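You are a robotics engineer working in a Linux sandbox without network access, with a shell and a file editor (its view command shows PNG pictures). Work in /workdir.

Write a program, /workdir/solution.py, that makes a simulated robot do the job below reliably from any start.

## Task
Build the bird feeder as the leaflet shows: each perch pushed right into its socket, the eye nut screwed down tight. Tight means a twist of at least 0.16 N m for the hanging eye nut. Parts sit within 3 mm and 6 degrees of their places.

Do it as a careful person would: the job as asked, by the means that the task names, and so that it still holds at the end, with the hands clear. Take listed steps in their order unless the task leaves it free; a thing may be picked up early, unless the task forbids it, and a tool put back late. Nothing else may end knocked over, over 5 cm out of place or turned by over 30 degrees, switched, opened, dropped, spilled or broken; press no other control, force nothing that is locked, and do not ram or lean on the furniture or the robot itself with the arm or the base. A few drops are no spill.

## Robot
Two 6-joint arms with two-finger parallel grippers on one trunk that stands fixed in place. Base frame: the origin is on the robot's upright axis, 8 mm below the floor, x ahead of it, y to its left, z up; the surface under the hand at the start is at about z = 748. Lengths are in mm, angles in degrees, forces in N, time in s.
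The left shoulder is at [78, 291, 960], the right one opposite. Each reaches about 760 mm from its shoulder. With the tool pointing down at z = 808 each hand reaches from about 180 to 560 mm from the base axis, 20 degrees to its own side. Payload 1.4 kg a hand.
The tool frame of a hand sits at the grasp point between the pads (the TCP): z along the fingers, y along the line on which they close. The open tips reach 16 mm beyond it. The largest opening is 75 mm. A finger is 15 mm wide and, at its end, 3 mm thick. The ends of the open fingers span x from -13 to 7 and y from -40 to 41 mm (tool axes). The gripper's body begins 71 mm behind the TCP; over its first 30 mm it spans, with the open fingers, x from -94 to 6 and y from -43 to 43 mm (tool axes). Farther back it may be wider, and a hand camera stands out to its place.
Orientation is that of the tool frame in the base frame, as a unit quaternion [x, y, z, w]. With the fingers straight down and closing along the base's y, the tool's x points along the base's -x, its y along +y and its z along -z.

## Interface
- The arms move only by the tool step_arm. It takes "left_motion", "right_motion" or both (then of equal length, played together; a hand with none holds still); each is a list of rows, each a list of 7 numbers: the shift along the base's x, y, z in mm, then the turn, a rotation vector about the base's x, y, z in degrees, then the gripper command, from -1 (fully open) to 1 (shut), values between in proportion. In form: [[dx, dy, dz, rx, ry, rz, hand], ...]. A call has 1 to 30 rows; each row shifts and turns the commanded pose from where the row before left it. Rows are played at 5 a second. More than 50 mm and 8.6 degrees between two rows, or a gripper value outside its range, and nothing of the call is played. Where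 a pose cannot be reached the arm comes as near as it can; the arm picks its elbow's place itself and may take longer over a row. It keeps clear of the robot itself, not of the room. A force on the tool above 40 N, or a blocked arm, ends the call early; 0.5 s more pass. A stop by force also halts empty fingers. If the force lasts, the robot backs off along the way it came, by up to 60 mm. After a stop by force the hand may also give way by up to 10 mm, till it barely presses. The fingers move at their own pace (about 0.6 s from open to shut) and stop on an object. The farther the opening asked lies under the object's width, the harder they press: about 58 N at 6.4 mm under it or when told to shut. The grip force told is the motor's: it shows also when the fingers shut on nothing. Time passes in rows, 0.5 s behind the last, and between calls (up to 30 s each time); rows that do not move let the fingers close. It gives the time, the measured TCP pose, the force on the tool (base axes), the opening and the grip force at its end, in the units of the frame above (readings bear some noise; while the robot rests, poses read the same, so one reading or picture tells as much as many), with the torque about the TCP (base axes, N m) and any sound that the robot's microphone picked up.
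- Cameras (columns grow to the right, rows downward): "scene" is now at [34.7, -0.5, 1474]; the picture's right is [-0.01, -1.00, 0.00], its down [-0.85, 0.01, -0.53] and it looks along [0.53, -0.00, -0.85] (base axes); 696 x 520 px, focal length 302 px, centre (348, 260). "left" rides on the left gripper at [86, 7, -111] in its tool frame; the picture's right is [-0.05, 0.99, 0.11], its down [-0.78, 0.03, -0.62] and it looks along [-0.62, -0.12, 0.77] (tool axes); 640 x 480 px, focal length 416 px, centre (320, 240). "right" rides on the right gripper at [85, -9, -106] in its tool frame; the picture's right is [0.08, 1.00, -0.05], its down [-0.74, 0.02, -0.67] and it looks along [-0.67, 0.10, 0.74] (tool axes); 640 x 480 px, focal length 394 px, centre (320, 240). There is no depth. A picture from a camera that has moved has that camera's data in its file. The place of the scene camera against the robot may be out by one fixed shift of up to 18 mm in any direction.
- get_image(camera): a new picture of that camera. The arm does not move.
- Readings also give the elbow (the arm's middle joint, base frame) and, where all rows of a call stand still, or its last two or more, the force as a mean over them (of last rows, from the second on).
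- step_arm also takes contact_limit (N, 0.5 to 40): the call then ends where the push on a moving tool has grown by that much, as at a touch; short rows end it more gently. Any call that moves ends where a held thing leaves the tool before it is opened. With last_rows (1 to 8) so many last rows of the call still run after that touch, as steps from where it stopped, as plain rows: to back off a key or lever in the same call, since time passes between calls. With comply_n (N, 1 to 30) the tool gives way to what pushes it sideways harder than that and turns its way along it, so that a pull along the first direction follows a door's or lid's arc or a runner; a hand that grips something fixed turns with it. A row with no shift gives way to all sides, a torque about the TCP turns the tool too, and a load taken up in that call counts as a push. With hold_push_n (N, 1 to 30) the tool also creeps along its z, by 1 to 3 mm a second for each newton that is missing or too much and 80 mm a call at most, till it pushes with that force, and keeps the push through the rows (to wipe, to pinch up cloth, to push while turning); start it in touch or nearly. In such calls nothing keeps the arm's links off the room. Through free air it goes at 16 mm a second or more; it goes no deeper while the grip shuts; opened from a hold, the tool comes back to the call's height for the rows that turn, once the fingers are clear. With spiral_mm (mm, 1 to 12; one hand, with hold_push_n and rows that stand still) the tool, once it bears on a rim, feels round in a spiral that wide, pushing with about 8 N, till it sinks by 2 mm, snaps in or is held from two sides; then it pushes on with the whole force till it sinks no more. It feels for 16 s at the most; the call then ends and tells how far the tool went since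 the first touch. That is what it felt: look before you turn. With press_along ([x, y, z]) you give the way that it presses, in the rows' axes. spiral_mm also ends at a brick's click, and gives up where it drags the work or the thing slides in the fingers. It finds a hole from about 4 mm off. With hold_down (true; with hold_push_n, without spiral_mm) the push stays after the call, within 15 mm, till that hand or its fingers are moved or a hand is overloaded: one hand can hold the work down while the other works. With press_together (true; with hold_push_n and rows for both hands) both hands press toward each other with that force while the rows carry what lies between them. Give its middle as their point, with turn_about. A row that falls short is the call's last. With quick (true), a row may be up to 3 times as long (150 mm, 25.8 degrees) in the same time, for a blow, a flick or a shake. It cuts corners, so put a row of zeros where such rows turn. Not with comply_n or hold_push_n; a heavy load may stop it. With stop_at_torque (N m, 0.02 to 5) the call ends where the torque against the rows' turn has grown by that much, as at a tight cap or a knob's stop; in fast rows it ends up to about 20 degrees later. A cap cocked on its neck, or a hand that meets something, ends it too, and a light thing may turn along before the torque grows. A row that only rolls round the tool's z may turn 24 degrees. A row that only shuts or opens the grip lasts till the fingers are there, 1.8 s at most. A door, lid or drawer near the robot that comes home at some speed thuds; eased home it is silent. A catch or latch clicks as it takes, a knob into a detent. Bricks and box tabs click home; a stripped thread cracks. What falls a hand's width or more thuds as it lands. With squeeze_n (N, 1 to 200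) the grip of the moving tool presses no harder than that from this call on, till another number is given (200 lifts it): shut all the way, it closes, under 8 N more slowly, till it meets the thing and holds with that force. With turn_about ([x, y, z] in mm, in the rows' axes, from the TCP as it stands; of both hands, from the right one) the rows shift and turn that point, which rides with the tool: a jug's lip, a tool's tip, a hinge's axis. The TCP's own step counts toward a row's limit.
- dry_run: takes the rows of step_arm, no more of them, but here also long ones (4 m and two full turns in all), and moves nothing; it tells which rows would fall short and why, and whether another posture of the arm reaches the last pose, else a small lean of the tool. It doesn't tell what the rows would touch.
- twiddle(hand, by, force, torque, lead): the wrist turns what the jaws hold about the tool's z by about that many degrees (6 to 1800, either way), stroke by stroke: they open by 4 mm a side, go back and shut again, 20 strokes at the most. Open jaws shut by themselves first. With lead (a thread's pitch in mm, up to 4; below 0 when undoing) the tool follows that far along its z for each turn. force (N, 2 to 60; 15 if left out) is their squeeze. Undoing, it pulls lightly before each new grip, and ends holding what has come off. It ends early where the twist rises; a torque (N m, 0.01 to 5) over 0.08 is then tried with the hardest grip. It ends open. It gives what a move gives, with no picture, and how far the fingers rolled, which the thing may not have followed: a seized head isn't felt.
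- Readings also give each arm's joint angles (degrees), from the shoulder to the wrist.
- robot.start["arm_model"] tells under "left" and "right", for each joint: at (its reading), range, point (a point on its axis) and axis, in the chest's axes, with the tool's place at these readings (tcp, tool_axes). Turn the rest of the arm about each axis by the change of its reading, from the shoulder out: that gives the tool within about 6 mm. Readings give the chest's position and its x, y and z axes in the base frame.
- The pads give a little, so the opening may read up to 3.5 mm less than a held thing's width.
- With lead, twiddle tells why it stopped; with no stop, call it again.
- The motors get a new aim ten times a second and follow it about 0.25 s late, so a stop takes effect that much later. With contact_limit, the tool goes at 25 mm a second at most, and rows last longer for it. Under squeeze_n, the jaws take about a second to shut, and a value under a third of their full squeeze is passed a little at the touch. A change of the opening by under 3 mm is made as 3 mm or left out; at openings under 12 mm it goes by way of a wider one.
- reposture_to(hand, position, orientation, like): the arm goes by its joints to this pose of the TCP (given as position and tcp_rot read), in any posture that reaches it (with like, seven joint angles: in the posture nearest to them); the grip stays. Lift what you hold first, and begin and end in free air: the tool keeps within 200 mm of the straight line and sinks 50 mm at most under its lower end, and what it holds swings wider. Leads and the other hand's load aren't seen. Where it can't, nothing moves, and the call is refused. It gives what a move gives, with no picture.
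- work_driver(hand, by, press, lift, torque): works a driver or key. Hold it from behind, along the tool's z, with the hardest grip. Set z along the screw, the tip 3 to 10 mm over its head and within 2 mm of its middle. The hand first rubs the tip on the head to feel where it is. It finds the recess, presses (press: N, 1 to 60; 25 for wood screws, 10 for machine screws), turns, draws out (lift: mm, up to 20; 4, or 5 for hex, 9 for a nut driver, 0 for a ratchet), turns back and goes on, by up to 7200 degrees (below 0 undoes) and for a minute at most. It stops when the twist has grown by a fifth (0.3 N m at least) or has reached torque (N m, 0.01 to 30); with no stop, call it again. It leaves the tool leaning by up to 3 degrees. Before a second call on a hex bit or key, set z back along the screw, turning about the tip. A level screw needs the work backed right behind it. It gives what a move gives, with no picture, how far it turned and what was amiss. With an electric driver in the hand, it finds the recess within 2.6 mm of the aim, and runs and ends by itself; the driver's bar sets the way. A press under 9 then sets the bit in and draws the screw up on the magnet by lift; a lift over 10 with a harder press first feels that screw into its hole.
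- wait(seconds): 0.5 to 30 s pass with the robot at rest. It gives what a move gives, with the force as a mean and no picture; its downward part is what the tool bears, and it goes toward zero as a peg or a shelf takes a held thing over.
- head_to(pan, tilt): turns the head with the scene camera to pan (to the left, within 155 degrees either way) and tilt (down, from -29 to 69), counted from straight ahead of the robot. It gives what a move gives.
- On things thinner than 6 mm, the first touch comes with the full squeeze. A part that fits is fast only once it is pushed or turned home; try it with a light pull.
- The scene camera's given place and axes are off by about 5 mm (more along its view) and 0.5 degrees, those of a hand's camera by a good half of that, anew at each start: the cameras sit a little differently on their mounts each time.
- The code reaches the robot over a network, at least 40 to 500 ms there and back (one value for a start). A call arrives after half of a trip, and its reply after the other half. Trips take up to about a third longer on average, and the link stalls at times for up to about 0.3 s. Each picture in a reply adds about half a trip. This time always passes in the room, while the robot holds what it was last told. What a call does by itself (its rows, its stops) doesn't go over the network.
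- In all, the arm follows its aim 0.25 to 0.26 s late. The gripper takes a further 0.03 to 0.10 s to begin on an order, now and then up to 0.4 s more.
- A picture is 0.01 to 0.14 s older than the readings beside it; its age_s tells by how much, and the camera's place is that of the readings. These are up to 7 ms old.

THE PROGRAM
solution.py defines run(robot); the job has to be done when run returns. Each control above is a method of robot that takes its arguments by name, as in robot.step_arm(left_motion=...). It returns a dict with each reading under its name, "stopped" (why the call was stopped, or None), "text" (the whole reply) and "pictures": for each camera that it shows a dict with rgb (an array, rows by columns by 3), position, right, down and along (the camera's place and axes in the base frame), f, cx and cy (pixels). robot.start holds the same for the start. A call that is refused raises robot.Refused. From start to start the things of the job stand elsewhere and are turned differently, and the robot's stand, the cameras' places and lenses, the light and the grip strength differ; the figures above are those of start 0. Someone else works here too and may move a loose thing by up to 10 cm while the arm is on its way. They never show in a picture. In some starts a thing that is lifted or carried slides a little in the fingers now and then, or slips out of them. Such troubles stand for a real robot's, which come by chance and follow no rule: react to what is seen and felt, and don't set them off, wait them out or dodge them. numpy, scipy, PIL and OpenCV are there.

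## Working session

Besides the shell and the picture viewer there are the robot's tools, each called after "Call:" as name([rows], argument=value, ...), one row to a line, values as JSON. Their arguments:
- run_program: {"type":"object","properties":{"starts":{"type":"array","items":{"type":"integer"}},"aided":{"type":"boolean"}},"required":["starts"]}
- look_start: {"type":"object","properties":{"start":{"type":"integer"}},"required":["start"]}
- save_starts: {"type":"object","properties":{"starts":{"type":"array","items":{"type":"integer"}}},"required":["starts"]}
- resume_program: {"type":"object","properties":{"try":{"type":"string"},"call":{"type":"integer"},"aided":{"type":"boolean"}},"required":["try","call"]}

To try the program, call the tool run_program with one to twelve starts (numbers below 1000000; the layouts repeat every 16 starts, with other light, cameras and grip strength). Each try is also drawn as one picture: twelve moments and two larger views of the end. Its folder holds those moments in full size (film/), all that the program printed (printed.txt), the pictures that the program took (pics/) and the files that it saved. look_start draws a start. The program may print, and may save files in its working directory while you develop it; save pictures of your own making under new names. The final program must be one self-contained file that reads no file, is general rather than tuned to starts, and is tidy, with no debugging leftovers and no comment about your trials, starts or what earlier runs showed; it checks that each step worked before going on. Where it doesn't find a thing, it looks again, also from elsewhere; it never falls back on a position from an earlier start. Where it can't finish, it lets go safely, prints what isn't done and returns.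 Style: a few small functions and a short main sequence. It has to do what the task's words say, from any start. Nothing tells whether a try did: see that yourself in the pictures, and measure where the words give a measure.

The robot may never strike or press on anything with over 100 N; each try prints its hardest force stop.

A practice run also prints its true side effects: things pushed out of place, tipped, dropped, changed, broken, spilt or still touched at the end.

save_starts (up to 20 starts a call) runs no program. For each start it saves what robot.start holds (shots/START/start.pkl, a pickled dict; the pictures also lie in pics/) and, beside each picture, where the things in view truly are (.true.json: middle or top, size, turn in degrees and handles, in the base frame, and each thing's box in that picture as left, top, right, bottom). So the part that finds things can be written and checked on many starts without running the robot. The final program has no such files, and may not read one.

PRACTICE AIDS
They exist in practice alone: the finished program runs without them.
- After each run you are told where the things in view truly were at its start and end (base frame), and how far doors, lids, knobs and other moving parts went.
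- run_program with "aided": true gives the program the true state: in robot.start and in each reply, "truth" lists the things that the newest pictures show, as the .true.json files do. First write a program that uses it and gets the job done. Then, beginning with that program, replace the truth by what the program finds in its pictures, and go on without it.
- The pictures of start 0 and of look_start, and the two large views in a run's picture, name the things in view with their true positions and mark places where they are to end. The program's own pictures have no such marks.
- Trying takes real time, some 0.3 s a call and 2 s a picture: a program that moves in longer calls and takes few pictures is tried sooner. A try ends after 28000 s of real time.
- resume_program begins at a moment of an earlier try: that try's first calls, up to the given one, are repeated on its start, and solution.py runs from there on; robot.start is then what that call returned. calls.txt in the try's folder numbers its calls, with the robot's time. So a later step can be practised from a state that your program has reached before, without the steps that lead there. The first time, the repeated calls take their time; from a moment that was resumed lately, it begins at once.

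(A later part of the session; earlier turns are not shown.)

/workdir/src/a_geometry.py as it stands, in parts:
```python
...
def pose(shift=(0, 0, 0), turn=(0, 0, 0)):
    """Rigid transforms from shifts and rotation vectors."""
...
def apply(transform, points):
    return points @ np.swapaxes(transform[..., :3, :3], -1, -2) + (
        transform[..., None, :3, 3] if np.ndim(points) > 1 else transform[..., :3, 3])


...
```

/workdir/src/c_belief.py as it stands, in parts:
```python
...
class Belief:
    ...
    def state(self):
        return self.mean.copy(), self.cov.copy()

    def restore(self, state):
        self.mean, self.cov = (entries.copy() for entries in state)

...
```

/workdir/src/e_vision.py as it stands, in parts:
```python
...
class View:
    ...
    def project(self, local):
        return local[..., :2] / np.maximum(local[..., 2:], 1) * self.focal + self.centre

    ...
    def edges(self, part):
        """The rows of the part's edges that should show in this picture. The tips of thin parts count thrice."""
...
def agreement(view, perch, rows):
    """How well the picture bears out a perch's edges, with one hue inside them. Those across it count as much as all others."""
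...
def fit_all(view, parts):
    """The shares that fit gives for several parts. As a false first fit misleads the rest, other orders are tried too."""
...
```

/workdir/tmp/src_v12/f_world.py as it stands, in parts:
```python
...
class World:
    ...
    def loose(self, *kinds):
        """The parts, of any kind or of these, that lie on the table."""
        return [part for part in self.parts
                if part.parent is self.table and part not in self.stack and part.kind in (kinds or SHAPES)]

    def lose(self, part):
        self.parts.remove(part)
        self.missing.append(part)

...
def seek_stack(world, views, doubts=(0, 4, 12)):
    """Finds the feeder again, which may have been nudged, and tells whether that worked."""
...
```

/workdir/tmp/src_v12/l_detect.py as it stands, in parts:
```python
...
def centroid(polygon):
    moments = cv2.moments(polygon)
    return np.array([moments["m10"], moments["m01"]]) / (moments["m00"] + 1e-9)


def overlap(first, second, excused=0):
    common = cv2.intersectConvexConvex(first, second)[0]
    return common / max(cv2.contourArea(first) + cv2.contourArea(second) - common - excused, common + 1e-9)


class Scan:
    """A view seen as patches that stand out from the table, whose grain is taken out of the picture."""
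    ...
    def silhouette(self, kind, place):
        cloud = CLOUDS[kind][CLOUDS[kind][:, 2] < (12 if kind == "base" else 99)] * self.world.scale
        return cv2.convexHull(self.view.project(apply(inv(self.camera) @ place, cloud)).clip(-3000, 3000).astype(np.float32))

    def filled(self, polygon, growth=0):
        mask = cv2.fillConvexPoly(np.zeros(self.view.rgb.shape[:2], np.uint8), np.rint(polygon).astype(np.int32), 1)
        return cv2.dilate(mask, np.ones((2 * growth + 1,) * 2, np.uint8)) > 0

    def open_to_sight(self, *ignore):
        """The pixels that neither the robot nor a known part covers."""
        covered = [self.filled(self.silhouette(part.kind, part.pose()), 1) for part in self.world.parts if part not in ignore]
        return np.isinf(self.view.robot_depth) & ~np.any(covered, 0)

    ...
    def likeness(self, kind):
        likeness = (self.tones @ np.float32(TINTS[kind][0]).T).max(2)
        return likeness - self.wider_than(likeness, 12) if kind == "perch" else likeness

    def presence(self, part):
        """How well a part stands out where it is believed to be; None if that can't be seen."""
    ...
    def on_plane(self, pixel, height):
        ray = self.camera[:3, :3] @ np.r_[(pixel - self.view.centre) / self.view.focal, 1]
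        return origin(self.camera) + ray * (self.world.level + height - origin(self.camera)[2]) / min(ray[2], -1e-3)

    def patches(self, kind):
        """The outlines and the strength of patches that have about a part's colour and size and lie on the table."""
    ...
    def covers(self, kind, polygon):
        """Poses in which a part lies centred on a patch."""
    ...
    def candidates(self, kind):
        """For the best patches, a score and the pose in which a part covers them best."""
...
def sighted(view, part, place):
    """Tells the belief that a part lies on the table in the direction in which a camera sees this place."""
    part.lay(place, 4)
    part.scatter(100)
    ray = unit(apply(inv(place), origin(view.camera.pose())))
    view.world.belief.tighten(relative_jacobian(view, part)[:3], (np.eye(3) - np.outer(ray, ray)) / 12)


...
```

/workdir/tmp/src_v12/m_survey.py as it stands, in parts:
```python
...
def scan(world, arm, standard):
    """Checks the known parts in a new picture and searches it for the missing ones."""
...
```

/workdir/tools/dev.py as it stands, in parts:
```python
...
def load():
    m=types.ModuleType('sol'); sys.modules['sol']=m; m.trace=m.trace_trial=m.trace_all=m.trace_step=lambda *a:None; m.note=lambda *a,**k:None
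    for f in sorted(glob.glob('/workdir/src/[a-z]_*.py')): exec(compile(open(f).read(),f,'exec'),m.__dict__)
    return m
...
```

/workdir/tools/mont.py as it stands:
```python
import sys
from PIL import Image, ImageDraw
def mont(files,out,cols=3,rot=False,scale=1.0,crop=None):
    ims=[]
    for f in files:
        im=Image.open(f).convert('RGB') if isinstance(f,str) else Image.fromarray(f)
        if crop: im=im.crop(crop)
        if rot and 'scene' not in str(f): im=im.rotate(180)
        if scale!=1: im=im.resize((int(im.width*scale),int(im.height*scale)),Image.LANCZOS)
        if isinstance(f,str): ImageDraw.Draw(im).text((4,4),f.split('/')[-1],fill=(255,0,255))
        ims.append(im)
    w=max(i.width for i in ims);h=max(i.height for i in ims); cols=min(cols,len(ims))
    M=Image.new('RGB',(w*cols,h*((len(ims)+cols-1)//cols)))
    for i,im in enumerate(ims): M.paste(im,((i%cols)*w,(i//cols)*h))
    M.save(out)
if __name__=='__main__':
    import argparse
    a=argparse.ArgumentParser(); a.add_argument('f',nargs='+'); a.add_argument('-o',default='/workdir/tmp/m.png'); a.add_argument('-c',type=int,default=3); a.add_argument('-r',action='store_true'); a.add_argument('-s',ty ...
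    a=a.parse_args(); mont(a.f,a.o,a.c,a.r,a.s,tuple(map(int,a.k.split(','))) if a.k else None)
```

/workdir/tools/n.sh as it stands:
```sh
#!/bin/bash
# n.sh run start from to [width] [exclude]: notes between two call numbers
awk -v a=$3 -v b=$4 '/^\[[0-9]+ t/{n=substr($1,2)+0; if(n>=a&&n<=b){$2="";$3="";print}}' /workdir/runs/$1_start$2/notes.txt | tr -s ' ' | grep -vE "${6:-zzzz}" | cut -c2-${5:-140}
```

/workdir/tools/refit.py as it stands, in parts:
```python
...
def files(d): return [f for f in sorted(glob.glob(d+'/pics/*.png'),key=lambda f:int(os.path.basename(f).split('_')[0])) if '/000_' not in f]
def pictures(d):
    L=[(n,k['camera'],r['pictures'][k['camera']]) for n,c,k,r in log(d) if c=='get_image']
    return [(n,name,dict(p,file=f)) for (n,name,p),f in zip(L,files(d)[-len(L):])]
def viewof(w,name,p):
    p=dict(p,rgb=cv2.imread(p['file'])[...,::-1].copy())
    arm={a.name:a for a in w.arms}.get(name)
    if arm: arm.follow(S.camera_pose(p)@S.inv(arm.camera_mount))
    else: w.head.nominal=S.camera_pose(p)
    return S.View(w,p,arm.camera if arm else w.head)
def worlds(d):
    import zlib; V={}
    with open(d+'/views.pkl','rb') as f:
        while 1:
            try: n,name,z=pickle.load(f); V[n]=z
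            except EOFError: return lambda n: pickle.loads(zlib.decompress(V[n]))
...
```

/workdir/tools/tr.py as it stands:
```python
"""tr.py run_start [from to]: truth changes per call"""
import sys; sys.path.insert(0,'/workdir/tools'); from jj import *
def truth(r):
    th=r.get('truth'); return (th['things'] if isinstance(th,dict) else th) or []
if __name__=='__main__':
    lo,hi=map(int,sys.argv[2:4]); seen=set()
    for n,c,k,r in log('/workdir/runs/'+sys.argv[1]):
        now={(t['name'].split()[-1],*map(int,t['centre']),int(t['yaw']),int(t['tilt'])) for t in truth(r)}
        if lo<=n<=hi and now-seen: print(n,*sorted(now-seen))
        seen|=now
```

```bash
cd /workdir && export OMP_NUM_THREADS=1 PYTHONPATH=$PYTHONPATH:/workdir; python tools/tr.py 047_start148 320 470 | grep -i perch | tail -12 | cut -c1-160; tools/n.sh 047 148 356 402 170 "settle|seek|watch|trial" | head -30; cat tools/ov.py | head -40
```

```text
418 ('perch', 298, 171, 852, 141, 30)
428 ('perch', 305, 168, 851, 138, 30) ('ring', 368, 112, 865, -53, 0)
431 ('perch', 305, 168, 850, 138, 30)
432 ('perch', 306, 169, 852, 138, 30)
435 ('perch', 309, 163, 851, 138, 31)
436 ('perch', 313, 159, 852, 138, 31)
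441 ('perch', 316, 155, 855, 137, 31) ('perch', 414, 71, 761, 140, 3)
442 ('perch', 320, 149, 855, 138, 32)
444 ('perch', 319, 148, 852, 138, 32) ('perch', 414, 71, 760, 139, 3) ('ring', 368, 111, 774, -42, 0) ('tube', 369, 111, 820, 36, 0)
445 ('perch', 319, 148, 853, 138, 32)
447 ('perch', 281, 91, 748, 136, 38)
448 ('perch', 253, 60, 746, 137, 157)
356 TROUBLE the jaws missed the perch
361 look361 scene base:.68/0 cone:.43/0! ring:.42/0! tube:.94/0 ring:.74/0 base:.73/0 cone:.67/2! ring:.64/2 tube:.92/18 ring:.73/3 base:.67/0 cone:.67/2! ring:.56/1 tub
363 look361 scene base:.68/0 roof:.96/0 ring:.73/1! ring:.74/0 lid:.92/0 tube:.88/0 tube:.94/0 perch:1.00/0 perch:.98/1 perch:.95/1 nut:.72/0 cone:.67/2!
363 look363 scene base:.67/0 cone:.46/0! ring:.47/0! tube:.87/0 ring:.72/0 base:.71/0 cone:.50/1 ring:.60/0 tube:.86/10 ring:.71/2 base:.67/0 cone:.62/9! ring:.61/0 tube
365 look363 scene base:.66/0 roof:.95/0 ring:.61/0! ring:.73/0 lid:.88/0 tube:.89/0 tube:.87/0 perch:1.00/0 perch:.69/0 perch:.94/1 nut:.79/0 cone:.62/9!
365 look365 scene base:.68/0 cone:.46/0! ring:.43/0! tube:.87/0 ring:.70/0 base:.68/1 cone:.63/2! ring:.58/0 tube:.90/9 ring:.66/1 base:.68/0 cone:.55/1 ring:.62/0 tube:
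367 look365 scene base:.68/0 roof:.97/0 ring:.62/0! ring:.70/0 lid:.95/0 tube:.87/0 tube:.87/0 perch:1.00/0 perch:.98/2 perch:.96/1 nut:.79/0 cone:.63/2!
367 look367 left base:.89/4
369 look367 left base:.89/0 roof:.95/6 lid:.85/5 nut:.98/0
369 look369 left base:.90/0 ring:.56/0 tube:.90/4 ring:.78/0
371 look369 left base:.89/0 roof:.94/3 ring:.53/0 ring:.77/0 lid:.82/4 tube:.92/1 perch:.96/0 nut:.88/0
371 look371 left
373 look371 left roof:.98/0
373 look373 left base:.93/1 ring:.97/1
375 look373 left base:.94/0 roof:.90/2 ring:.97/0 tube:.81/1
375 look375 left
378 look375 left tube:.83/0
378 look378 right base:.83/2 ring:.56/3 ring:.79/1
380 look378 right base:.84/0 roof:.89/1 ring:.55/1 ring:.77/0 perch:.77/1
380 look380 right base:.82/0 ring:.70/0 tube:.94/2 ring:.70/0
382 look380 right base:.82/0 roof:.92/2 ring:.68/0 ring:.70/0 tube:.88/0 tube:.94/1 perch:1.00/0 perch:.82/2 perch:.88/1 nut:.95/2
382 look382 right
384 look382 right
384 look384 right
386 look384 right roof:.92/1 nut:.89/0
386 look386 right
391 look386 right
391 look391 scene base:.67/0 cone:.44/0! ring:.45/0! tube:.92/0 ring:.71/0 base:.71/0 cone:.67/3! ring:.52/0 tube:.88/11 ring:.68/2 base:.69/0 cone:.68/2! ring:.51/0 tub
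393 look391 scene base:.67/0 roof:.95/0 ring:.60/1! ring:.71/0 lid:.90/0 tube:.89/0 tube:.89/0 perch:1.00/0 perch:.93/0 perch:.94/0 nut:.77/0 cone:.68/2!
393 look393 scene base:.67/0 cone:.52/0 ring:.49/0! tube:.92/0 ring:.73/0 base:.74/0 cone:.73/9! ring:.59/0 tube:.93/10 ring:.73/5 base:.74/0! cone:.67/1 ring:.66/1 tube
import sys; sys.path.insert(0,'/workdir/tools'); from mont import mont
from PIL import Image, ImageDraw
import numpy as np,glob,argparse
a=argparse.ArgumentParser(); a.add_argument('run'); a.add_argument('n',nargs='+',type=int); a.add_argument('-k',default='240,260,1040,960'); a.add_argument('-s',type=float,default=.75); a.add_argument('-c',type=int,default=3); a.add_argument('-raw',action='store_true'); a=a.parse_args()
d=glob.glob(f'/workdir/runs/{a.run}*')[0]; ims=[]
for n in a.n:
    f=f'{d}/o{n:04d}.jpg'
    if a.raw or not glob.glob(f):
        from refit import pictures; f=min(pictures(d),key=lambda x:abs(x[0]-n))[2]['file']; im=Image.open(f).convert('RGB'); im=im.resize((im.width*2,im.height*2),Image.BICUBIC)
    else: im=Image.open(f)
    if im.width==1280: im=im.rotate(180)
    im=im.crop(tuple(map(int,a.k.split(',')))); im=im.resize((int(im.width*a.s),int(im.height*a.s)),Image.LANCZOS); ImageDraw.Draw(im).text((4,4),str(n),fill=(255,0,255),font_size=20); ims.append(np.array(im))
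mont(ims,'/workdir/tmp/m.png',a.c)
```

```bash
cd /workdir && export OMP_NUM_THREADS=1 PYTHONPATH=$PYTHONPATH:/workdir; python tools/ov.py 047_start148 461 463 469 478 -k 0,0,1392,1040 -s 0.55 -c 2 -raw
```

```text
(no output)
```

View /workdir/tmp/m.png

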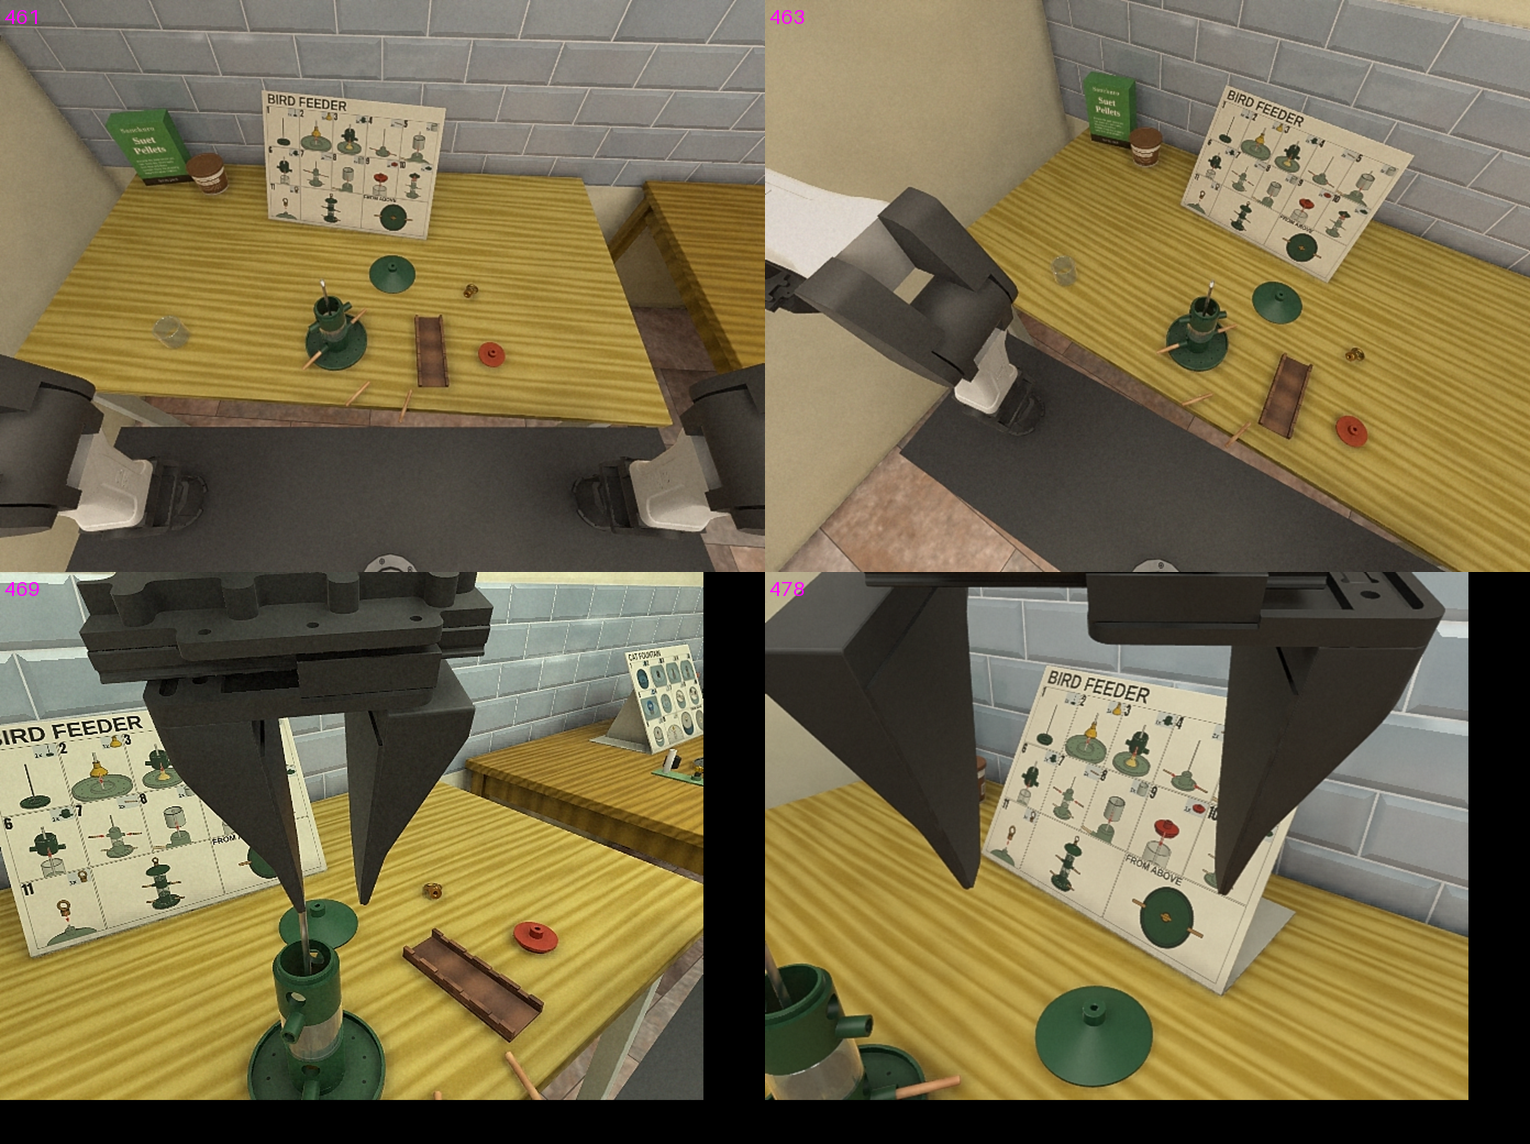

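```bash
cd /workdir && export OMP_NUM_THREADS=1 PYTHONPATH=$PYTHONPATH:/workdir; cat tools/tr.py | head -20; cat > tmp/e19.py <<'EOF'
import sys; sys.path.insert(0,'/workdir/tools'); from refit import *
from tr import truth
out=[]
for d in sorted(glob.glob('/workdir/runs/*')):
    if not os.path.exists(d+'/views.pkl') or not os.path.exists(d+'/log.pkl') or len(files(d))<5: continue
    try:
        L=log(d); W=worlds(d); P=pictures(d)
        T={n:truth(r) for n,c,k,r in L if c=='get_image'}
        lev=W(P[-1][0]).level
    except Exception as e: print(d[-14:],'skip',str(e)[:40]); continue
    ev={}
    for n,name,p in P:
        for t in T[n]:
            if t['name'].startswith('perch') and 'rest' not in t['name'] and max(t['size'])<90 and lev-10<t['centre'][2]<lev+9.5:
                ev.setdefault(tuple(np.round(np.array(t['centre'][:2])/15).astype(int)*15),[]).append((n,name[0]))
    if ev: print(d[-13:],{(int(k[0]),int(k[1])):(len(v),v[0][0],v[-1][0]) for k,v in ev.items()})
EOF
timeout 500 python tmp/e19.py 2>&1 | cut -c1-250 | tail -40
```

```text
"""tr.py run_start [from to]: truth changes per call"""
import sys; sys.path.insert(0,'/workdir/tools'); from jj import *
def truth(r):
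    th=r.get('truth'); return (th['things'] if isinstance(th,dict) else th) or []
if __name__=='__main__':
    lo,hi=map(int,sys.argv[2:4]); seen=set()
    for n,c,k,r in log('/workdir/runs/'+sys.argv[1]):
        now={(t['name'].split()[-1],*map(int,t['centre']),int(t['yaw']),int(t['tilt'])) for t in truth(r)}
        if lo<=n<=hi and now-seen: print(n,*sorted(now-seen))
        seen|=now
ns/041_start66 skip 830
ns/041_start70 skip 803
ns/041_start71 skip 732
ns/041_start72 skip 856
ns/041_start73 skip 841
ns/041_start74 skip 689
ns/041_start75 skip 868
ns/041_start76 skip 817
ns/041_start77 skip 655
ns/041_start78 skip 704
ns/041_start79 skip 731
s/044_start113 skip 737
s/044_start114 skip 458
s/044_start120 skip 755
s/044_start121 skip 558
s/044_start123 skip 131
s/045_start114 skip 813
s/045_start121 skip 979
s/045_start123 skip 767
s/045_start125 skip 803
s/045_start130 skip 763
s/045_start132 skip 753
s/045_start136 skip 761
s/045_start137 skip 937
s/045_start139 skip 880
s/045_start140 skip 803
s/045_start142 skip 669
s/045_start143 skip 745
s/047_start144 skip 792
s/047_start145 skip 745
s/047_start146 skip 761
s/047_start147 skip 772
s/047_start148 skip 665
s/047_start149 skip 672
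s/047_start150 skip 1462
s/047_start151 skip 759
s/047_start152 skip 854
s/047_start153 skip 910
s/047_start154 skip 778
s/047_start159 skip 741
```

```bash
cd /workdir && export OMP_NUM_THREADS=1 PYTHONPATH=$PYTHONPATH:/workdir; sed -i 's/lev=W(P\[-1\]\[0\]).level/lev=W(P[len(P)\/\/3][0]).level/' tmp/e19.py; timeout 500 python tmp/e19.py 2>&1 | cut -c1-250 | tail -40; ls runs | cut -c1-3 | uniq -c | tr '\n' ' '; df -h /workdir | tail -1
```

```text
      1 002       1 003       1 004       1 005       1 006       3 007       1 008       1 010       1 011       1 012       1 013       1 014       1 015       1 016       2 017       1 018       1 019       1 020       1 021       1 022       1 023       1 024       1 025       1 026      12 027       1 028       4 029       2 030       2 031       4 032      12 033       6 034       1 035      12 036       1 037       1 038      12 039       1 040      12 041       1 042      12 043       5 044      12 045       1 046      12 047 /dev/vda        252G   17G   65G  21% /
```

```bash
cd /workdir && export OMP_NUM_THREADS=1 PYTHONPATH=$PYTHONPATH:/workdir; python - <<'EOF'
import sys; sys.path.insert(0,'/workdir/tools'); from refit import *
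from tr import truth
for n,c,k,r in log('/workdir/runs/047_start148'):
    if n==461:
        for t in truth(r): print({k:v for k,v in t.items() if k!='box'})
EOF
```

```text
{'name': 'feeder base', 'centre': [368.0, 111.0, 860.0], 'size': [134.0, 134.0, 237.0], 'yaw': 154.0, 'tilt': 0, 'foot_top_z': [742.0, 979.0]}
{'name': 'port ring', 'centre': [368.0, 111.0, 774.0], 'size': [92.0, 55.0, 56.0], 'yaw': -42.0, 'tilt': 0, 'foot_top_z': [747.0, 802.0]}
{'name': 'wooden perch', 'centre': [322.0, 152.0, 760.0], 'size': [67.0, 8.0, 8.0], 'yaw': -42.0, 'tilt': 23, 'foot_top_z': [753.0, 767.0]}
{'name': 'wooden perch', 'centre': [253.0, 60.0, 746.0], 'size': [67.0, 8.0, 8.0], 'yaw': 137.0, 'tilt': 157, 'foot_top_z': [741.0, 751.0]}
{'name': 'seed tube', 'centre': [369.0, 111.0, 819.0], 'size': [55.0, 55.0, 48.0], 'yaw': 36.0, 'tilt': 0, 'foot_top_z': [795.0, 844.0]}
{'name': 'port ring', 'centre': [368.0, 112.0, 865.0], 'size': [92.0, 55.0, 56.0], 'yaw': -53.0, 'tilt': 0, 'foot_top_z': [837.0, 892.0]}
{'name': 'wooden perch', 'centre': [414.0, 71.0, 760.0], 'size': [67.0, 8.0, 8.0], 'yaw': 139.0, 'tilt': 3, 'foot_top_z': [755.0, 766.0]}
{'name': 'wooden perch', 'centre': [229.0, -35.0, 745.0], 'size': [67.0, 8.0, 8.0], 'yaw': -22.0, 'tilt': 45, 'foot_top_z': [740.0, 751.0]}
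{'name': 'seed tube', 'centre': [378.0, 466.0, 766.0], 'size': [55.0, 55.0, 48.0], 'yaw': -98.0, 'tilt': 0, 'foot_top_z': [742.0, 790.0]}
{'name': 'tube lid', 'centre': [334.0, -221.0, 753.0], 'size': [54.0, 54.0, 23.0], 'yaw': -171.0, 'tilt': 0, 'foot_top_z': [742.0, 765.0]}
{'name': 'rain roof', 'centre': [551.0, -13.0, 759.0], 'size': [113.0, 113.0, 35.0], 'yaw': 153.0, 'tilt': 0, 'foot_top_z': [742.0, 776.0]}
{'name': 'hanging eye nut', 'centre': [498.0, -200.0, 749.0], 'size': [32.0, 19.0, 42.0], 'yaw': 50.0, 'tilt': 106, 'foot_top_z': [734.0, 764.0]}
```

```bash
cd /workdir && export OMP_NUM_THREADS=1 PYTHONPATH=$PYTHONPATH:/workdir; sed -i "s/t\['name'\].startswith('perch') and 'rest' not in t\['name'\] and max(t\['size'\])<90/t['name']=='wooden perch'/" tmp/e19.py; timeout 500 python tmp/e19.py 2>&1 | cut -c1-250 | tail -40; grep -c "held thing left" runs/04[1457]*/notes.txt | grep -v ":0" | tr '\n' ' '; grep -h -B3 "TROUBLE.*held thing left" runs/0{33,36,39,41,44,45,47}*/notes.txt | grep -c TROUBLE
```

```text
ns/032_start3 {(420, 150): (10, 316, 346)}
/033_start101 {(375, -240): (15, 4, 33), (405, -240): (15, 4, 33), (435, -240): (15, 4, 33), (480, -255): (15, 4, 33)}
/033_start107 {(360, -120): (15, 4, 33), (405, -120): (15, 4, 33), (435, -120): (15, 4, 33), (465, -105): (15, 4, 33)}
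s/033_start98 {(495, -15): (15, 4, 33)}
s/034_start18 {(495, -15): (47, 4, 145)}
s/036_start21 {(375, -240): (41, 4, 113), (405, -240): (124, 4, 352), (435, -240): (109, 4, 301), (480, -255): (58, 4, 163)}
s/036_start28 {(495, 135): (3, 400, 406)}
s/036_start29 {(240, -180): (106, 4, 302), (285, -180): (121, 4, 350), (315, -180): (65, 4, 192), (360, -150): (45, 4, 117)}
s/036_start30 {(465, -90): (3, 105, 109), (525, -45): (3, 422, 427), (570, 210): (15, 488, 527), (585, 210): (38, 531, 868)}
s/039_start59 {(450, 105): (3, 464, 468), (705, 135): (36, 570, 670)}
s/039_start60 {(495, 135): (3, 243, 249), (540, 90): (3, 444, 450)}
s/039_start62 {(510, -30): (19, 203, 336)}
s/041_start66 {(510, -120): (18, 390, 439)}
s/041_start75 {(705, 45): (22, 798, 866), (480, -15): (26, 798, 868), (510, 0): (2, 798, 799), (720, 60): (23, 798, 866), (495, 15): (24, 810, 868)}
s/041_start76 {(585, 15): (3, 152, 158)}
/044_start121 {(465, -15): (3, 122, 126)}
/045_start130 {(405, 195): (3, 376, 382)}
/045_start137 {(690, -150): (35, 839, 937), (630, -165): (35, 839, 937)}
/045_start139 {(435, 60): (3, 166, 171), (450, 60): (51, 182, 308)}
/047_start146 {(570, 345): (3, 593, 597)}
/047_start148 {(225, -30): (129, 334, 665), (255, 60): (87, 453, 665)}
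runs/041_start65/notes.txt:2 runs/041_start71/notes.txt:4 runs/041_start72/notes.txt:1 runs/041_start73/notes.txt:2 runs/041_start74/notes.txt:4 runs/041_start75/notes.txt:2 runs/041_start76/notes.txt:6 runs/041_start77/notes.txt:2 runs/041_start78/notes.txt:1 runs/041_start79/notes.txt:4 runs/044_start120/notes.txt:1 runs/044_start121/notes.txt:2 runs/045_start114/notes.txt:4 runs/045_start130/notes.txt:4 runs/045_start132/notes.txt:2 runs/045_start136/notes.txt:6 runs/045_start137/notes.txt:4 runs/045_start139/notes.txt:3 runs/045_start140/notes.txt:1 runs/045_start142/notes.txt:4 runs/045_start143/notes.txt:2 runs/047_start145/notes.txt:6 runs/047_start147/notes.txt:1 runs/047_start149/notes.txt:5 runs/047_start150/notes.txt:1 runs/047_start151/notes.txt:3 runs/047_start152/notes.txt:5 runs/047_start153/notes.txt:7 runs/047_start154/notes.txt:5 runs/047_start159/notes.txt:2 11
```

```bash
cd /workdir && export OMP_NUM_THREADS=1 PYTHONPATH=$PYTHONPATH:/workdir; cat > tmp/e20.py <<'EOF'
import sys; sys.path.insert(0,'/workdir/tools'); from refit import *
from tr import truth
import time
CASES={'036_start28':(400,406),'036_start30':(105,109,422,427,488,527),'039_start59':(464,468,570,600),'039_start60':(243,249,444,450),'039_start62':(203,240),'041_start66':(390,439),'041_start75':(798,840),'041_start76':(152,158),'044_start121':(122,126),'045_start130':(376,382),'045_start137':(839,880),'045_start139':(166,200),'047_start146':(593,597),'047_start148':(361,387,461,490)}
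R=[]
for s,rg in list(CASES.items())[int(sys.argv[1])::2]:
    d='/workdir/runs/'+s; T={n:truth(r) for n,c,k,r in log(d) if c=='get_image'}; W=worlds(d)
    for n,name,p in pictures(d):
        if not any(a<=n<=b for a,b in zip(rg[::2],rg[1::2])): continue
        try: w=W(n)
        except KeyError: continue
        for a in w.arms: a.__dict__.setdefault('aimless',False)
        v=viewof(w,name,p)
        fallen=[np.array(t['centre']) for t in T[n] if t['name']=='wooden perch' and t['centre'][2]<w.level+9.5]
        for q in w.loose('perch'):
            if q.pose()[2,3]<w.level+9: w.lose(q)
        miss=[q for q in w.missing if q.kind=='perch']
        if not miss: continue
        S.seek_stack(w,[v],(0,12)); S.fit_all(v,w.parts)
        part=miss[0]; t0=time.time(); scan=S.Scan(v); before=w.belief.state(); C=[]
        for score,place in (scan.candidates('perch') if scan.tones is not None else []):
            S.sighted(v,part,place); w.parts.append(part); sh=S.fit(v,part) or 0
            rows=v.edges(part); ag=S.agreement(v,part,rows) if len(rows)>10 else 0
            pos=part.pose()[:3,3]
            inside=scan.filled(scan.silhouette('perch',part.pose())); core=cv2.erode(np.uint8(inside),np.ones((3,3),np.uint8))>0
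            C.append(dict(score=score,sh=sh,ag=ag,pr=scan.presence(part),pos=pos,true=any(np.linalg.norm((pos-f)[:2])<22 for f in fallen),tone=scan.tones[core if core.sum()>5 else inside].mean(0) if inside.any() else np.zeros(3)))
            w.parts.remove(part); w.belief.restore(before)
        px=[v.project(S.apply(S.inv(v.camera.pose()),f)) for f in fallen]
        R.append(dict(run=s,n=n,name=name,fallen=fallen,px=px,C=C,t=time.time()-t0))
pickle.dump(R,open(f'/workdir/tmp/fp{sys.argv[1]}.pkl','wb'))
EOF
(timeout 560 python tmp/e20.py 0 > tmp/o1.txt 2>&1 &) ; timeout 560 python tmp/e20.py 1 > tmp/o2.txt 2>&1; sleep 15; tail -3 tmp/o1.txt tmp/o2.txt 2>/dev/null || (tail -n 3 tmp/o1.txt; tail -n 3 tmp/o2.txt); cat > tmp/e21.py <<'EOF'
import pickle,numpy as np
R=sorted(sum((pickle.load(open(f'/workdir/tmp/fp{i}.pkl','rb')) for i in (0,1)),[]),key=lambda r:(r['run'],r['n']))
f=lambda c:'%.2f+%.2f ag%.2f pr%s'%(c['score'],c['sh'],c['ag'],c['pr'] and round(float(c['pr']),2))
for r in R:
    t=[c for c in r['C'] if c['true']]; o=[c for c in r['C'] if not c['true'] and c['score']+c['sh']>1.7]
    if r['fallen'] or o: print(r['run'][:3]+r['run'][9:],r['n'],r['name'][0],len(r['fallen']),*[f(c) for c in t],'|',*[f(c)+str(c['pos'][:2].astype(int)) for c in o[:2]])
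EOF
sleep 20; python tmp/e21.py | cut -c1-150
```

```text
    return world.rest is None or (abs(apply(inv(world.rest), point)) < (30, 85, 99)).all()
           ^^^^^^^^^^
AttributeError: 'World' object has no attribute 'rest'
    return world.rest is None or (abs(apply(inv(world.rest), point)) < (30, 85, 99)).all()
           ^^^^^^^^^^
AttributeError: 'World' object has no attribute 'rest'Traceback (most recent call last):
  File "/workdir/tmp/e21.py", line 2, in <module>
    R=sorted(sum((pickle.load(open(f'/workdir/tmp/fp{i}.pkl','rb')) for i in (0,1)),[]),key=lambda r:(r['run'],r['n']))
             ~~~^^^^^^^^^^^^^^^^^^^^^^^^^^^^^^^^^^^^^^^^^^^^^^^^^^^^^^^^^^^^^^^^^^^^^^^
  File "/workdir/tmp/e21.py", line 2, in <genexpr>
    R=sorted(sum((pickle.load(open(f'/workdir/tmp/fp{i}.pkl','rb')) for i in (0,1)),[]),key=lambda r:(r['run'],r['n']))
                              ~~~~^^^^^^^^^^^^^^^^^^^^^^^^^^^^^^^^
FileNotFoundError: [Errno 2] No such file or directory: '/workdir/tmp/fp0.pkl'
```

```bash
cd /workdir && export OMP_NUM_THREADS=1 PYTHONPATH=$PYTHONPATH:/workdir; sed -i "s/^        v=viewof(w,name,p)/        w.__dict__.setdefault('rest',S.pose((0,0,0))); v=viewof(w,name,p)/" tmp/e20.py
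timeout 560 python tmp/e20.py 0 > tmp/o1.txt 2>&1 & timeout 560 python tmp/e20.py 1 > tmp/o2.txt 2>&1; wait; tail -n 3 tmp/o1.txt; tail -n 3 tmp/o2.txt; python tmp/e21.py | cut -c1-120
```

```text
03628 400 r 1 1.09+0.95 ag0.74 pr0.51 | 1.13+1.00 ag0.72 pr0.38[966 434]
03628 404 l 1 1.12+0.99 ag0.79 pr0.6 | 1.05+0.78 ag0.18 pr-0.01[905 352]
03628 406 l 1 0.91+0.98 ag0.81 pr0.71 |
03630 105 r 1 1.01+0.86 ag0.63 pr0.37 |
03630 107 r 1 1.00+0.84 ag0.61 pr0.31 | 0.80+0.97 ag0.28 pr-0.18[658 180]
03630 109 r 1 0.74+0.80 ag0.58 pr0.38 | 1.23+0.81 ag0.39 prNone[802 147]
03630 422 r 1 0.69+0.70 ag0.61 pr0.32 |
03630 424 r 1 | 0.96+0.78 ag0.65 prNone[ 879 -322]
03630 427 r 1 | 1.15+0.58 ag0.36 pr0.67[ 802 -290]
03959 464 l 1 | 0.94+0.77 ag0.28 pr0.28[ 771 -629] 0.82+0.88 ag0.65 pr0.39[459 130]
03959 466 l 1 | 0.83+0.94 ag0.73 pr0.46[458 130]
03959 468 l 1 | 1.05+0.86 ag0.64 pr0.37[459 130]
03959 599 s 1 | 0.92+0.83 ag0.34 pr0.11[ 306 -221]
03960 243 r 1 0.65+0.84 ag0.56 pr0.25 |
03960 247 l 1 0.66+0.87 ag0.71 pr0.29 |
03960 249 l 1 0.75+0.87 ag0.73 pr0.59 0.76+0.00 ag0.08 pr0.23 |
03960 444 r 1 0.68+0.84 ag0.62 pr0.21 |
03960 448 l 1 1.02+0.87 ag0.66 pr0.36 |
03960 450 l 1 0.74+0.92 ag0.71 pr0.31 |
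03962 203 l 1 1.07+0.98 ag0.80 pr0.55 |
03962 205 l 1 |
03962 208 l 1 |
03962 216 l 1 | 1.02+0.75 ag0.27 pr0.38[651 220] 0.93+0.89 ag0.37 pr0.54[635 319]
03962 217 r 0 | 1.12+0.69 ag0.41 pr-0.2[624 260]
03962 220 r 0 | 1.12+0.58 ag0.36 pr-0.11[617 242] 0.93+0.97 ag0.79 prNone[502 333]
03962 227 l 0 | 0.86+0.90 ag0.44 pr0.4[639 298]
03962 232 l 1 |
03962 233 r 1 |
04166 390 r 1 | 1.12+0.71 ag0.21 prNone[ 593 -149] 1.07+0.77 ag0.21 prNone[730 -36]
04166 392 r 1 |
04166 394 r 1 |
04166 400 r 1 |
04166 401 l 1 0.78+0.78 ag0.66 pr0.69 | 1.18+0.63 ag0.24 pr0.41[726 148] 1.19+0.68 ag0.62 pr0.28[770 209]
04166 403 r 1 |
04166 404 l 1 0.78+0.76 ag0.66 pr0.69 | 1.05+0.71 ag0.23 pr0.83[ 887 -438] 1.16+0.66 ag0.68 pr0.13[779 209]
04166 406 l 1 |
04166 408 l 1 |
04166 411 r 1 | 0.89+0.86 ag0.52 pr0.59[767 373]
04166 412 l 1 |
04166 414 r 1 |
04166 415 l 1 |
04166 419 r 1 | 1.13+0.91 ag0.83 prNone[451 321]
04166 420 l 1 |
04166 434 r 1 |
04166 437 l 1 |
04166 439 l 1 | 1.17+0.60 ag0.44 pr0.44[502 -49] 1.02+0.73 ag0.35 pr0.59[893 -25]
04176 152 r 1 0.87+0.85 ag0.63 pr0.38 | 1.14+0.86 ag0.47 pr0.74[850 185]
04176 156 l 1 0.85+0.72 ag0.39 pr0.35 0.70+0.89 ag0.67 pr0.33 | 1.24+0.80 ag0.41 pr0.63[840 182] 1.11+0.66 ag0.29 pr0.47
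04176 158 l 1 0.85+0.89 ag0.73 pr0.53 | 1.07+0.81 ag0.39 pr0.68[849 183] 1.05+0.67 ag0.64 prNone[827   5]
044121 122 r 1 |
044121 124 r 1 0.84+0.95 ag0.86 pr0.4 | 1.26+0.91 ag0.85 pr0.42[ 689 -144] 1.04+0.67 ag0.56 prNone[738  23]
044121 126 r 1 0.96+0.95 ag0.84 pr0.64 | 1.07+0.67 ag0.59 pr0.65[952 243]
045130 376 r 1 1.10+0.90 ag0.72 pr0.52 |
045130 380 l 1 1.17+0.92 ag0.77 pr0.56 |
045130 382 l 1 0.85+0.00 ag0.10 pr0.09 |
045139 182 s 4 |
045139 184 s 4 |
045139 186 s 4 |
045139 188 l 4 0.85+0.89 ag0.41 pr0.63 | 1.13+0.85 ag0.32 pr0.66[892 301] 0.89+0.89 ag0.77 pr0.66[721 -20]
045139 190 l 4 0.88+0.70 ag0.60 pr0.74 | 1.08+0.81 ag0.35 pr0.55[ 280 -381] 1.03+0.72 ag0.21 pr-0.09[321  52]
045139 192 l 4 |
045139 194 l 4 0.94+0.82 ag0.53 pr0.66 |
045139 196 l 4 | 0.90+0.82 ag0.36 pr0.05[358 647]
045139 199 r 4 0.88+0.83 ag0.68 pr0.69 |
047146 593 l 1 1.19+0.98 ag0.87 pr0.56 | 1.31+0.78 ag0.35 pr-0.01[ 742 -192] 0.97+0.75 ag0.28 pr0.14[813 465]
047146 595 l 1 1.15+0.97 ag0.87 pr0.42 | 1.03+0.82 ag0.35 pr0.14[803 425] 1.03+0.69 ag0.23 pr0.0[866 443]
047146 597 l 1 0.85+0.98 ag0.88 pr0.39 | 1.10+0.66 ag0.45 prNone[695 204]
047148 361 s 1 | 0.92+0.79 ag0.52 pr0.22[ 429 -101] 0.94+0.84 ag0.57 pr0.46[744 278]
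047148 363 s 1 | 0.91+0.81 ag0.56 pr0.55[744 276]
047148 365 s 1 | 0.89+0.85 ag0.53 pr0.51[744 275]
047148 367 l 1 | 1.07+0.85 ag0.55 pr0.62[746 279]
047148 369 l 1 | 0.93+0.80 ag0.49 pr0.72[741 277]
047148 371 l 1 | 1.25+0.80 ag0.26 pr0.59[912 374] 1.01+0.86 ag0.43 pr0.49[875 576]
047148 373 l 1 | 1.01+0.85 ag0.55 pr0.7[748 278] 0.85+0.87 ag0.72 pr0.14[882 424]
047148 375 l 1 | 0.94+0.80 ag0.38 pr0.05[860 372]
047148 378 r 1 | 1.18+0.60 ag0.20 pr0.48[687 -10]
047148 380 r 1 | 1.07+0.79 ag0.53 pr0.78[746 282]
047148 382 r 1 |
047148 384 r 1 |
047148 386 r 1 |
047148 461 s 2 | 0.90+0.81 ag0.44 pr0.25[429 -94] 1.05+0.72 ag0.41 pr0.52[741 266]
047148 463 s 2 | 0.96+0.85 ag0.56 pr0.55[745 278] 1.04+0.81 ag0.41 pr0.21[ 191 -347]
047148 465 s 2 |
047148 467 l 2 | 1.07+0.81 ag0.50 pr0.71[746 280]
047148 469 l 2 | 1.04+0.78 ag0.36 pr0.71[744 260]
047148 471 l 2 | 1.09+0.85 ag0.35 pr0.54[911 354] 1.12+0.74 ag0.32 pr0.72[742 258]
047148 473 l 2 | 1.00+0.74 ag0.33 pr0.72[746 265]
047148 475 l 2 | 1.04+0.82 ag0.50 pr0.72[750 277]
047148 478 r 2 |
047148 480 r 2 0.96+0.89 ag0.53 pr0.44 | 1.11+0.79 ag0.55 pr0.78[747 281]
047148 482 r 2 |
047148 484 r 2 |
047148 486 r 2 |
```

```bash
cd /workdir && export OMP_NUM_THREADS=1 PYTHONPATH=$PYTHONPATH:/workdir; cat > tmp/e22.py <<'EOF'
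import sys; sys.path.insert(0,'/workdir/tools'); from refit import *
from tr import truth
from mont import mont
ims=[]
for a in sys.argv[1:]:
    s,n0=a.split(':'); n0=int(n0)
    d='/workdir/runs/'+s; T={n:truth(r) for n,c,k,r in log(d) if c=='get_image'}; W=worlds(d)
    n,name,p=[x for x in pictures(d) if x[0]==n0][0]; w=W(n); w.__dict__.setdefault('rest',S.pose((0,0,0))); v=viewof(w,name,p)
    for q in w.loose('perch'):
        if q.pose()[2,3]<w.level+9: w.lose(q)
    S.seek_stack(w,[v],(0,12)); S.fit_all(v,w.parts); sc=S.Scan(v)
    fallen=[np.array(t['centre']) for t in T[n] if t['name']=='wooden perch' and t['centre'][2]<w.level+9.5][:2]
    P=list(sc.patches('perch'))
    for f in fallen:
        px=v.project(S.apply(S.inv(v.camera.pose()),f))
        near=[(max(S.overlap(pl,sc.silhouette('perch',q)) for q in sc.covers('perch',pl)),st) for pl,st in P if np.linalg.norm(sc.on_plane(S.centroid(pl),4)-f)<30]
        print(a,f,px,len(P),np.round(near,2).tolist())
        r=50 if name=='scene' else 100
        for im in (v.rgb,sc.likeness('perch')*255,sc.oddness*127,sc.backdrop*127+127*~sc.open_to_sight()):
            im=np.clip(im,0,255).astype(np.uint8); im=im if im.ndim==3 else np.dstack([im]*3)
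            ims.append(cv2.resize(cv2.getRectSubPix(im,(2*r,2*r),tuple(map(float,px))),(200,200),interpolation=cv2.INTER_NEAREST))
mont(ims,'/workdir/tmp/m.png',8)
EOF
python tmp/e22.py 047_start148:461 047_start148:380 047_start148:382 041_start66:390 041_start66:394 041_start66:406 039_start62:205 039_start62:208 036_start30:424 036_start30:427 044_start121:122 045_start139:182 | cut -c1-250
```

```text
047_start148:461 [253.  60. 746.] [324.37 359.79] 112 [[0.41, 0.22], [0.42, 0.08], [0.57, 0.1], [0.41, 0.22]]
047_start148:461 [229. -35. 745.] [368.05 370.14] 112 [[0.36, 0.07], [0.4, 0.08]]
047_start148:380 [229. -35. 745.] [478.67 -60.86] 115 []Traceback (most recent call last):
  File "/workdir/tmp/e22.py", line 13, in <module>
    P=list(sc.patches('perch'))
  File "/workdir/src/l_detect.py", line 107, in patches
    likeness, free, (_, least, darkest, brightest) = self.likeness(kind), self.open_to_sight(), TINTS[kind]
                                                     ~~~~~~~~~~~~~^^^^^^
  File "/workdir/src/l_detect.py", line 89, in likeness
    likeness = (self.tones @ np.float32(TINTS[kind][0]).T).max(2)
                ~~~~~~~~~~~^~~~~~~~~~~~~~~~~~~~~~~~~~~~~~
ValueError: matmul: Input operand 0 does not have enough dimensions (has 0, gufunc core with signature (n?,k),(k,m?)->(n?,m?) requires 1)
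```

View /workdir/tmp/m.png

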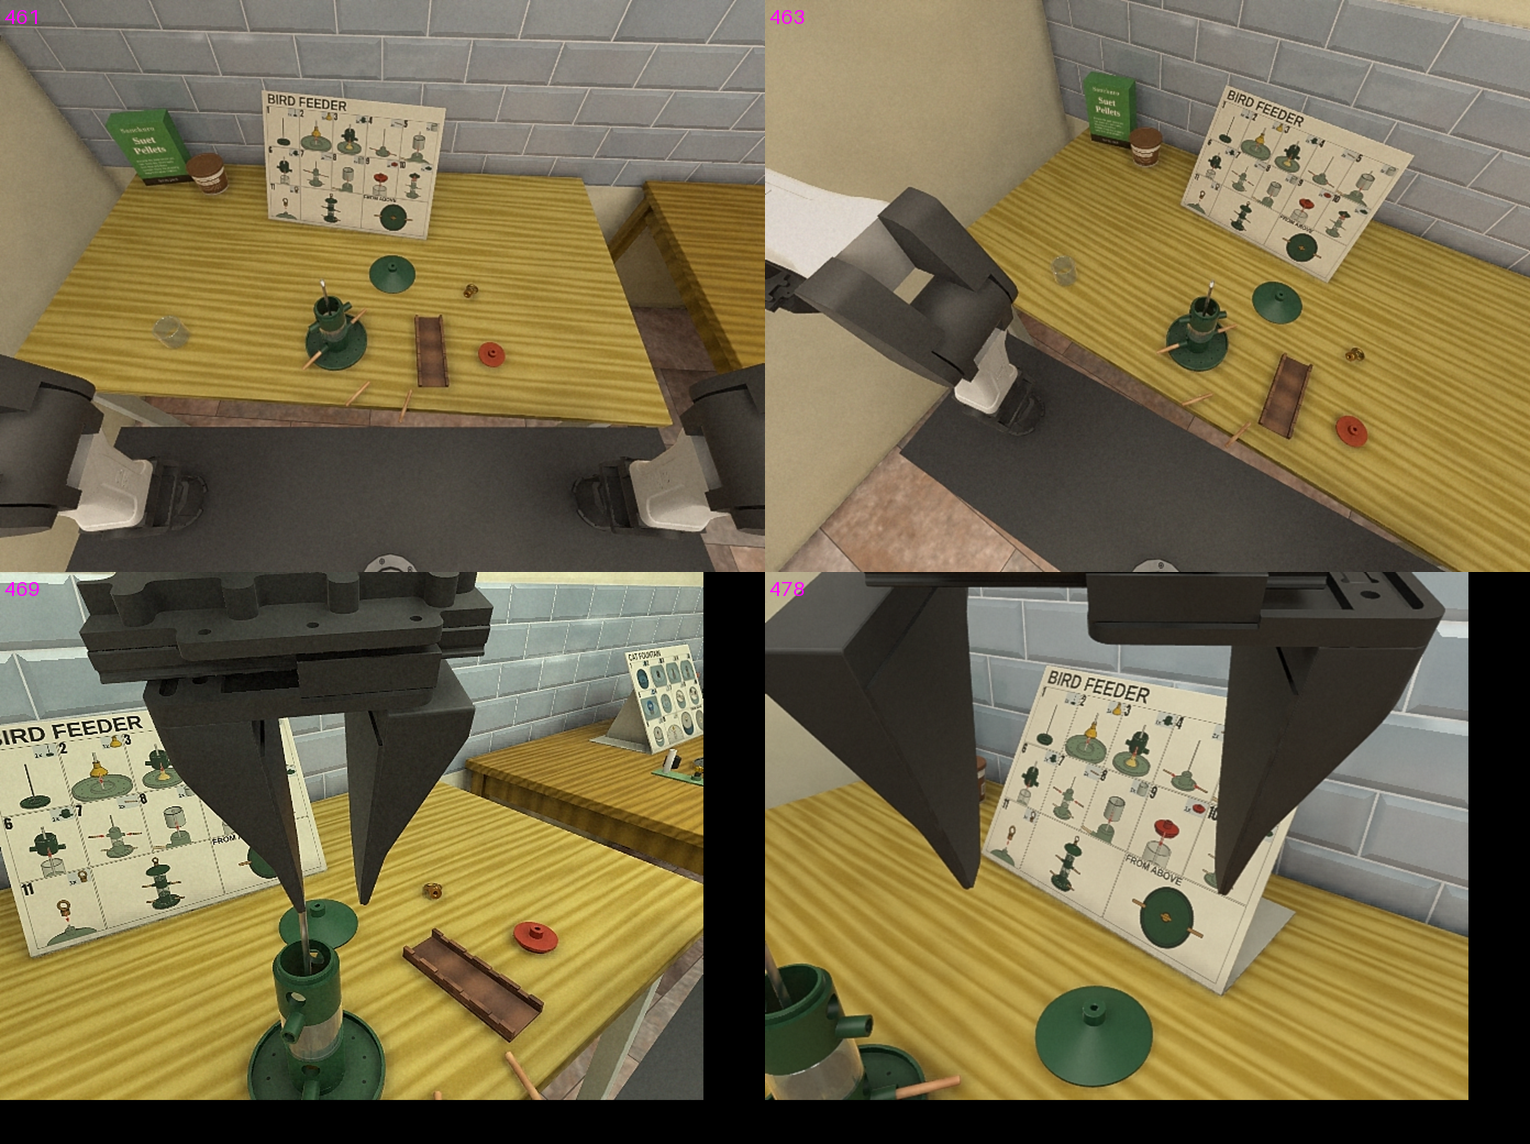

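```bash
cd /workdir && export OMP_NUM_THREADS=1 PYTHONPATH=$PYTHONPATH:/workdir; A=$(python - <<'EOF'
import pickle,numpy as np
R=sorted(sum((pickle.load(open(f'/workdir/tmp/fp{i}.pkl','rb')) for i in (0,1)),[]),key=lambda r:(r['run'],r['n']))
from collections import Counter; K=Counter()
for r in R:
    if not any(c['true'] for c in r['C']) and any(10<p[0]<630 and 10<p[1]<470 for p in r['px']) and K[r['run']]<3 and '59' not in r['run']:
        K[r['run']]+=1+(len(r['px'])>1); print(f"{r['run']}:{r['n']}",end=' ')
EOF
); sed -i 's/^    fallen=\[/    if sc.tones is None: continue\n    fallen=[/' tmp/e22.py; python tmp/e22.py $A | cut -c1-150
```

```text
036_start30:424 [520. -52. 748.] [282.58 150.26] 43 [[0.47, 0.32], [0.54, 0.37], [0.47, 0.32], [0.54, 0.37], [0.41, 0.18], [0.41, 0.18]]
036_start30:427 [520. -52. 748.] [278.49 177.71] 50 [[0.56, 0.26], [0.31, 0.65], [0.37, 0.82], [0.56, 0.26], [0.31, 0.65], [0.37, 0.82], [0.28, 0.43],
039_start62:205 [507. -24. 748.] [543.62 172.18] 64 [[0.34, 0.22], [0.34, 0.22], [0.53, 0.15], [0.63, 0.11], [0.53, 0.15], [0.63, 0.11]]
039_start62:208 [507. -24. 748.] [590.88 211.4 ] 56 []
039_start62:216 [507. -24. 748.] [358.93 291.57] 52 []
041_start66:390 [ 507. -126.  743.] [321.8  170.79] 67 [[0.4, 0.16], [0.65, 0.11], [0.68, 0.12], [0.55, 0.13], [0.4, 0.16], [0.65, 0.11], [0.68, 0.12]
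041_start66:437 [ 507. -126.  743.] [309.61 105.77] 44 [[0.48, 0.37], [0.48, 0.37], [0.35, 0.18], [0.43, 0.19], [0.65, 0.14], [0.59, 0.14], [0.35, 0.1
041_start66:439 [ 507. -126.  743.] [320.06 153.33] 50 [[0.39, 0.99], [0.41, 1.0], [0.35, 1.0], [0.39, 0.99], [0.41, 1.0], [0.35, 1.0]]
044_start121:122 [468.  -9. 751.] [281.89 116.76] 68 [[0.39, 0.13], [0.47, 0.15], [0.64, 0.19], [0.39, 0.13], [0.47, 0.15], [0.64, 0.19]]
045_start139:182 [ 366. -126.  747.] [397.44 310.87] 80 [[0.43, 0.01]]
045_start139:182 [443.  59. 735.] [326.46 286.85] 80 [[0.53, 0.04], [0.53, 0.04]]
045_start139:184 [ 366. -126.  747.] [476.28 353.3 ] 102 [[0.43, 0.01], [0.34, 0.0]]
045_start139:184 [443.  59. 735.] [413.98 296.91] 102 [[0.52, 0.04], [0.39, 0.07], [0.52, 0.04], [0.39, 0.07]]
047_start148:361 [229. -35. 745.] [367.35 370.02] 92 [[0.32, 0.04], [0.34, 0.05], [0.38, 0.06], [0.3, 0.04]]
047_start148:363 [229. -35. 745.] [427.5  395.64] 109 [[0.35, 0.06], [0.37, 0.07], [0.33, 0.07]]
047_start148:365 [229. -35. 745.] [305.15 375.81] 116 [[0.32, 0.11], [0.34, 0.13], [0.37, 0.2]]
```

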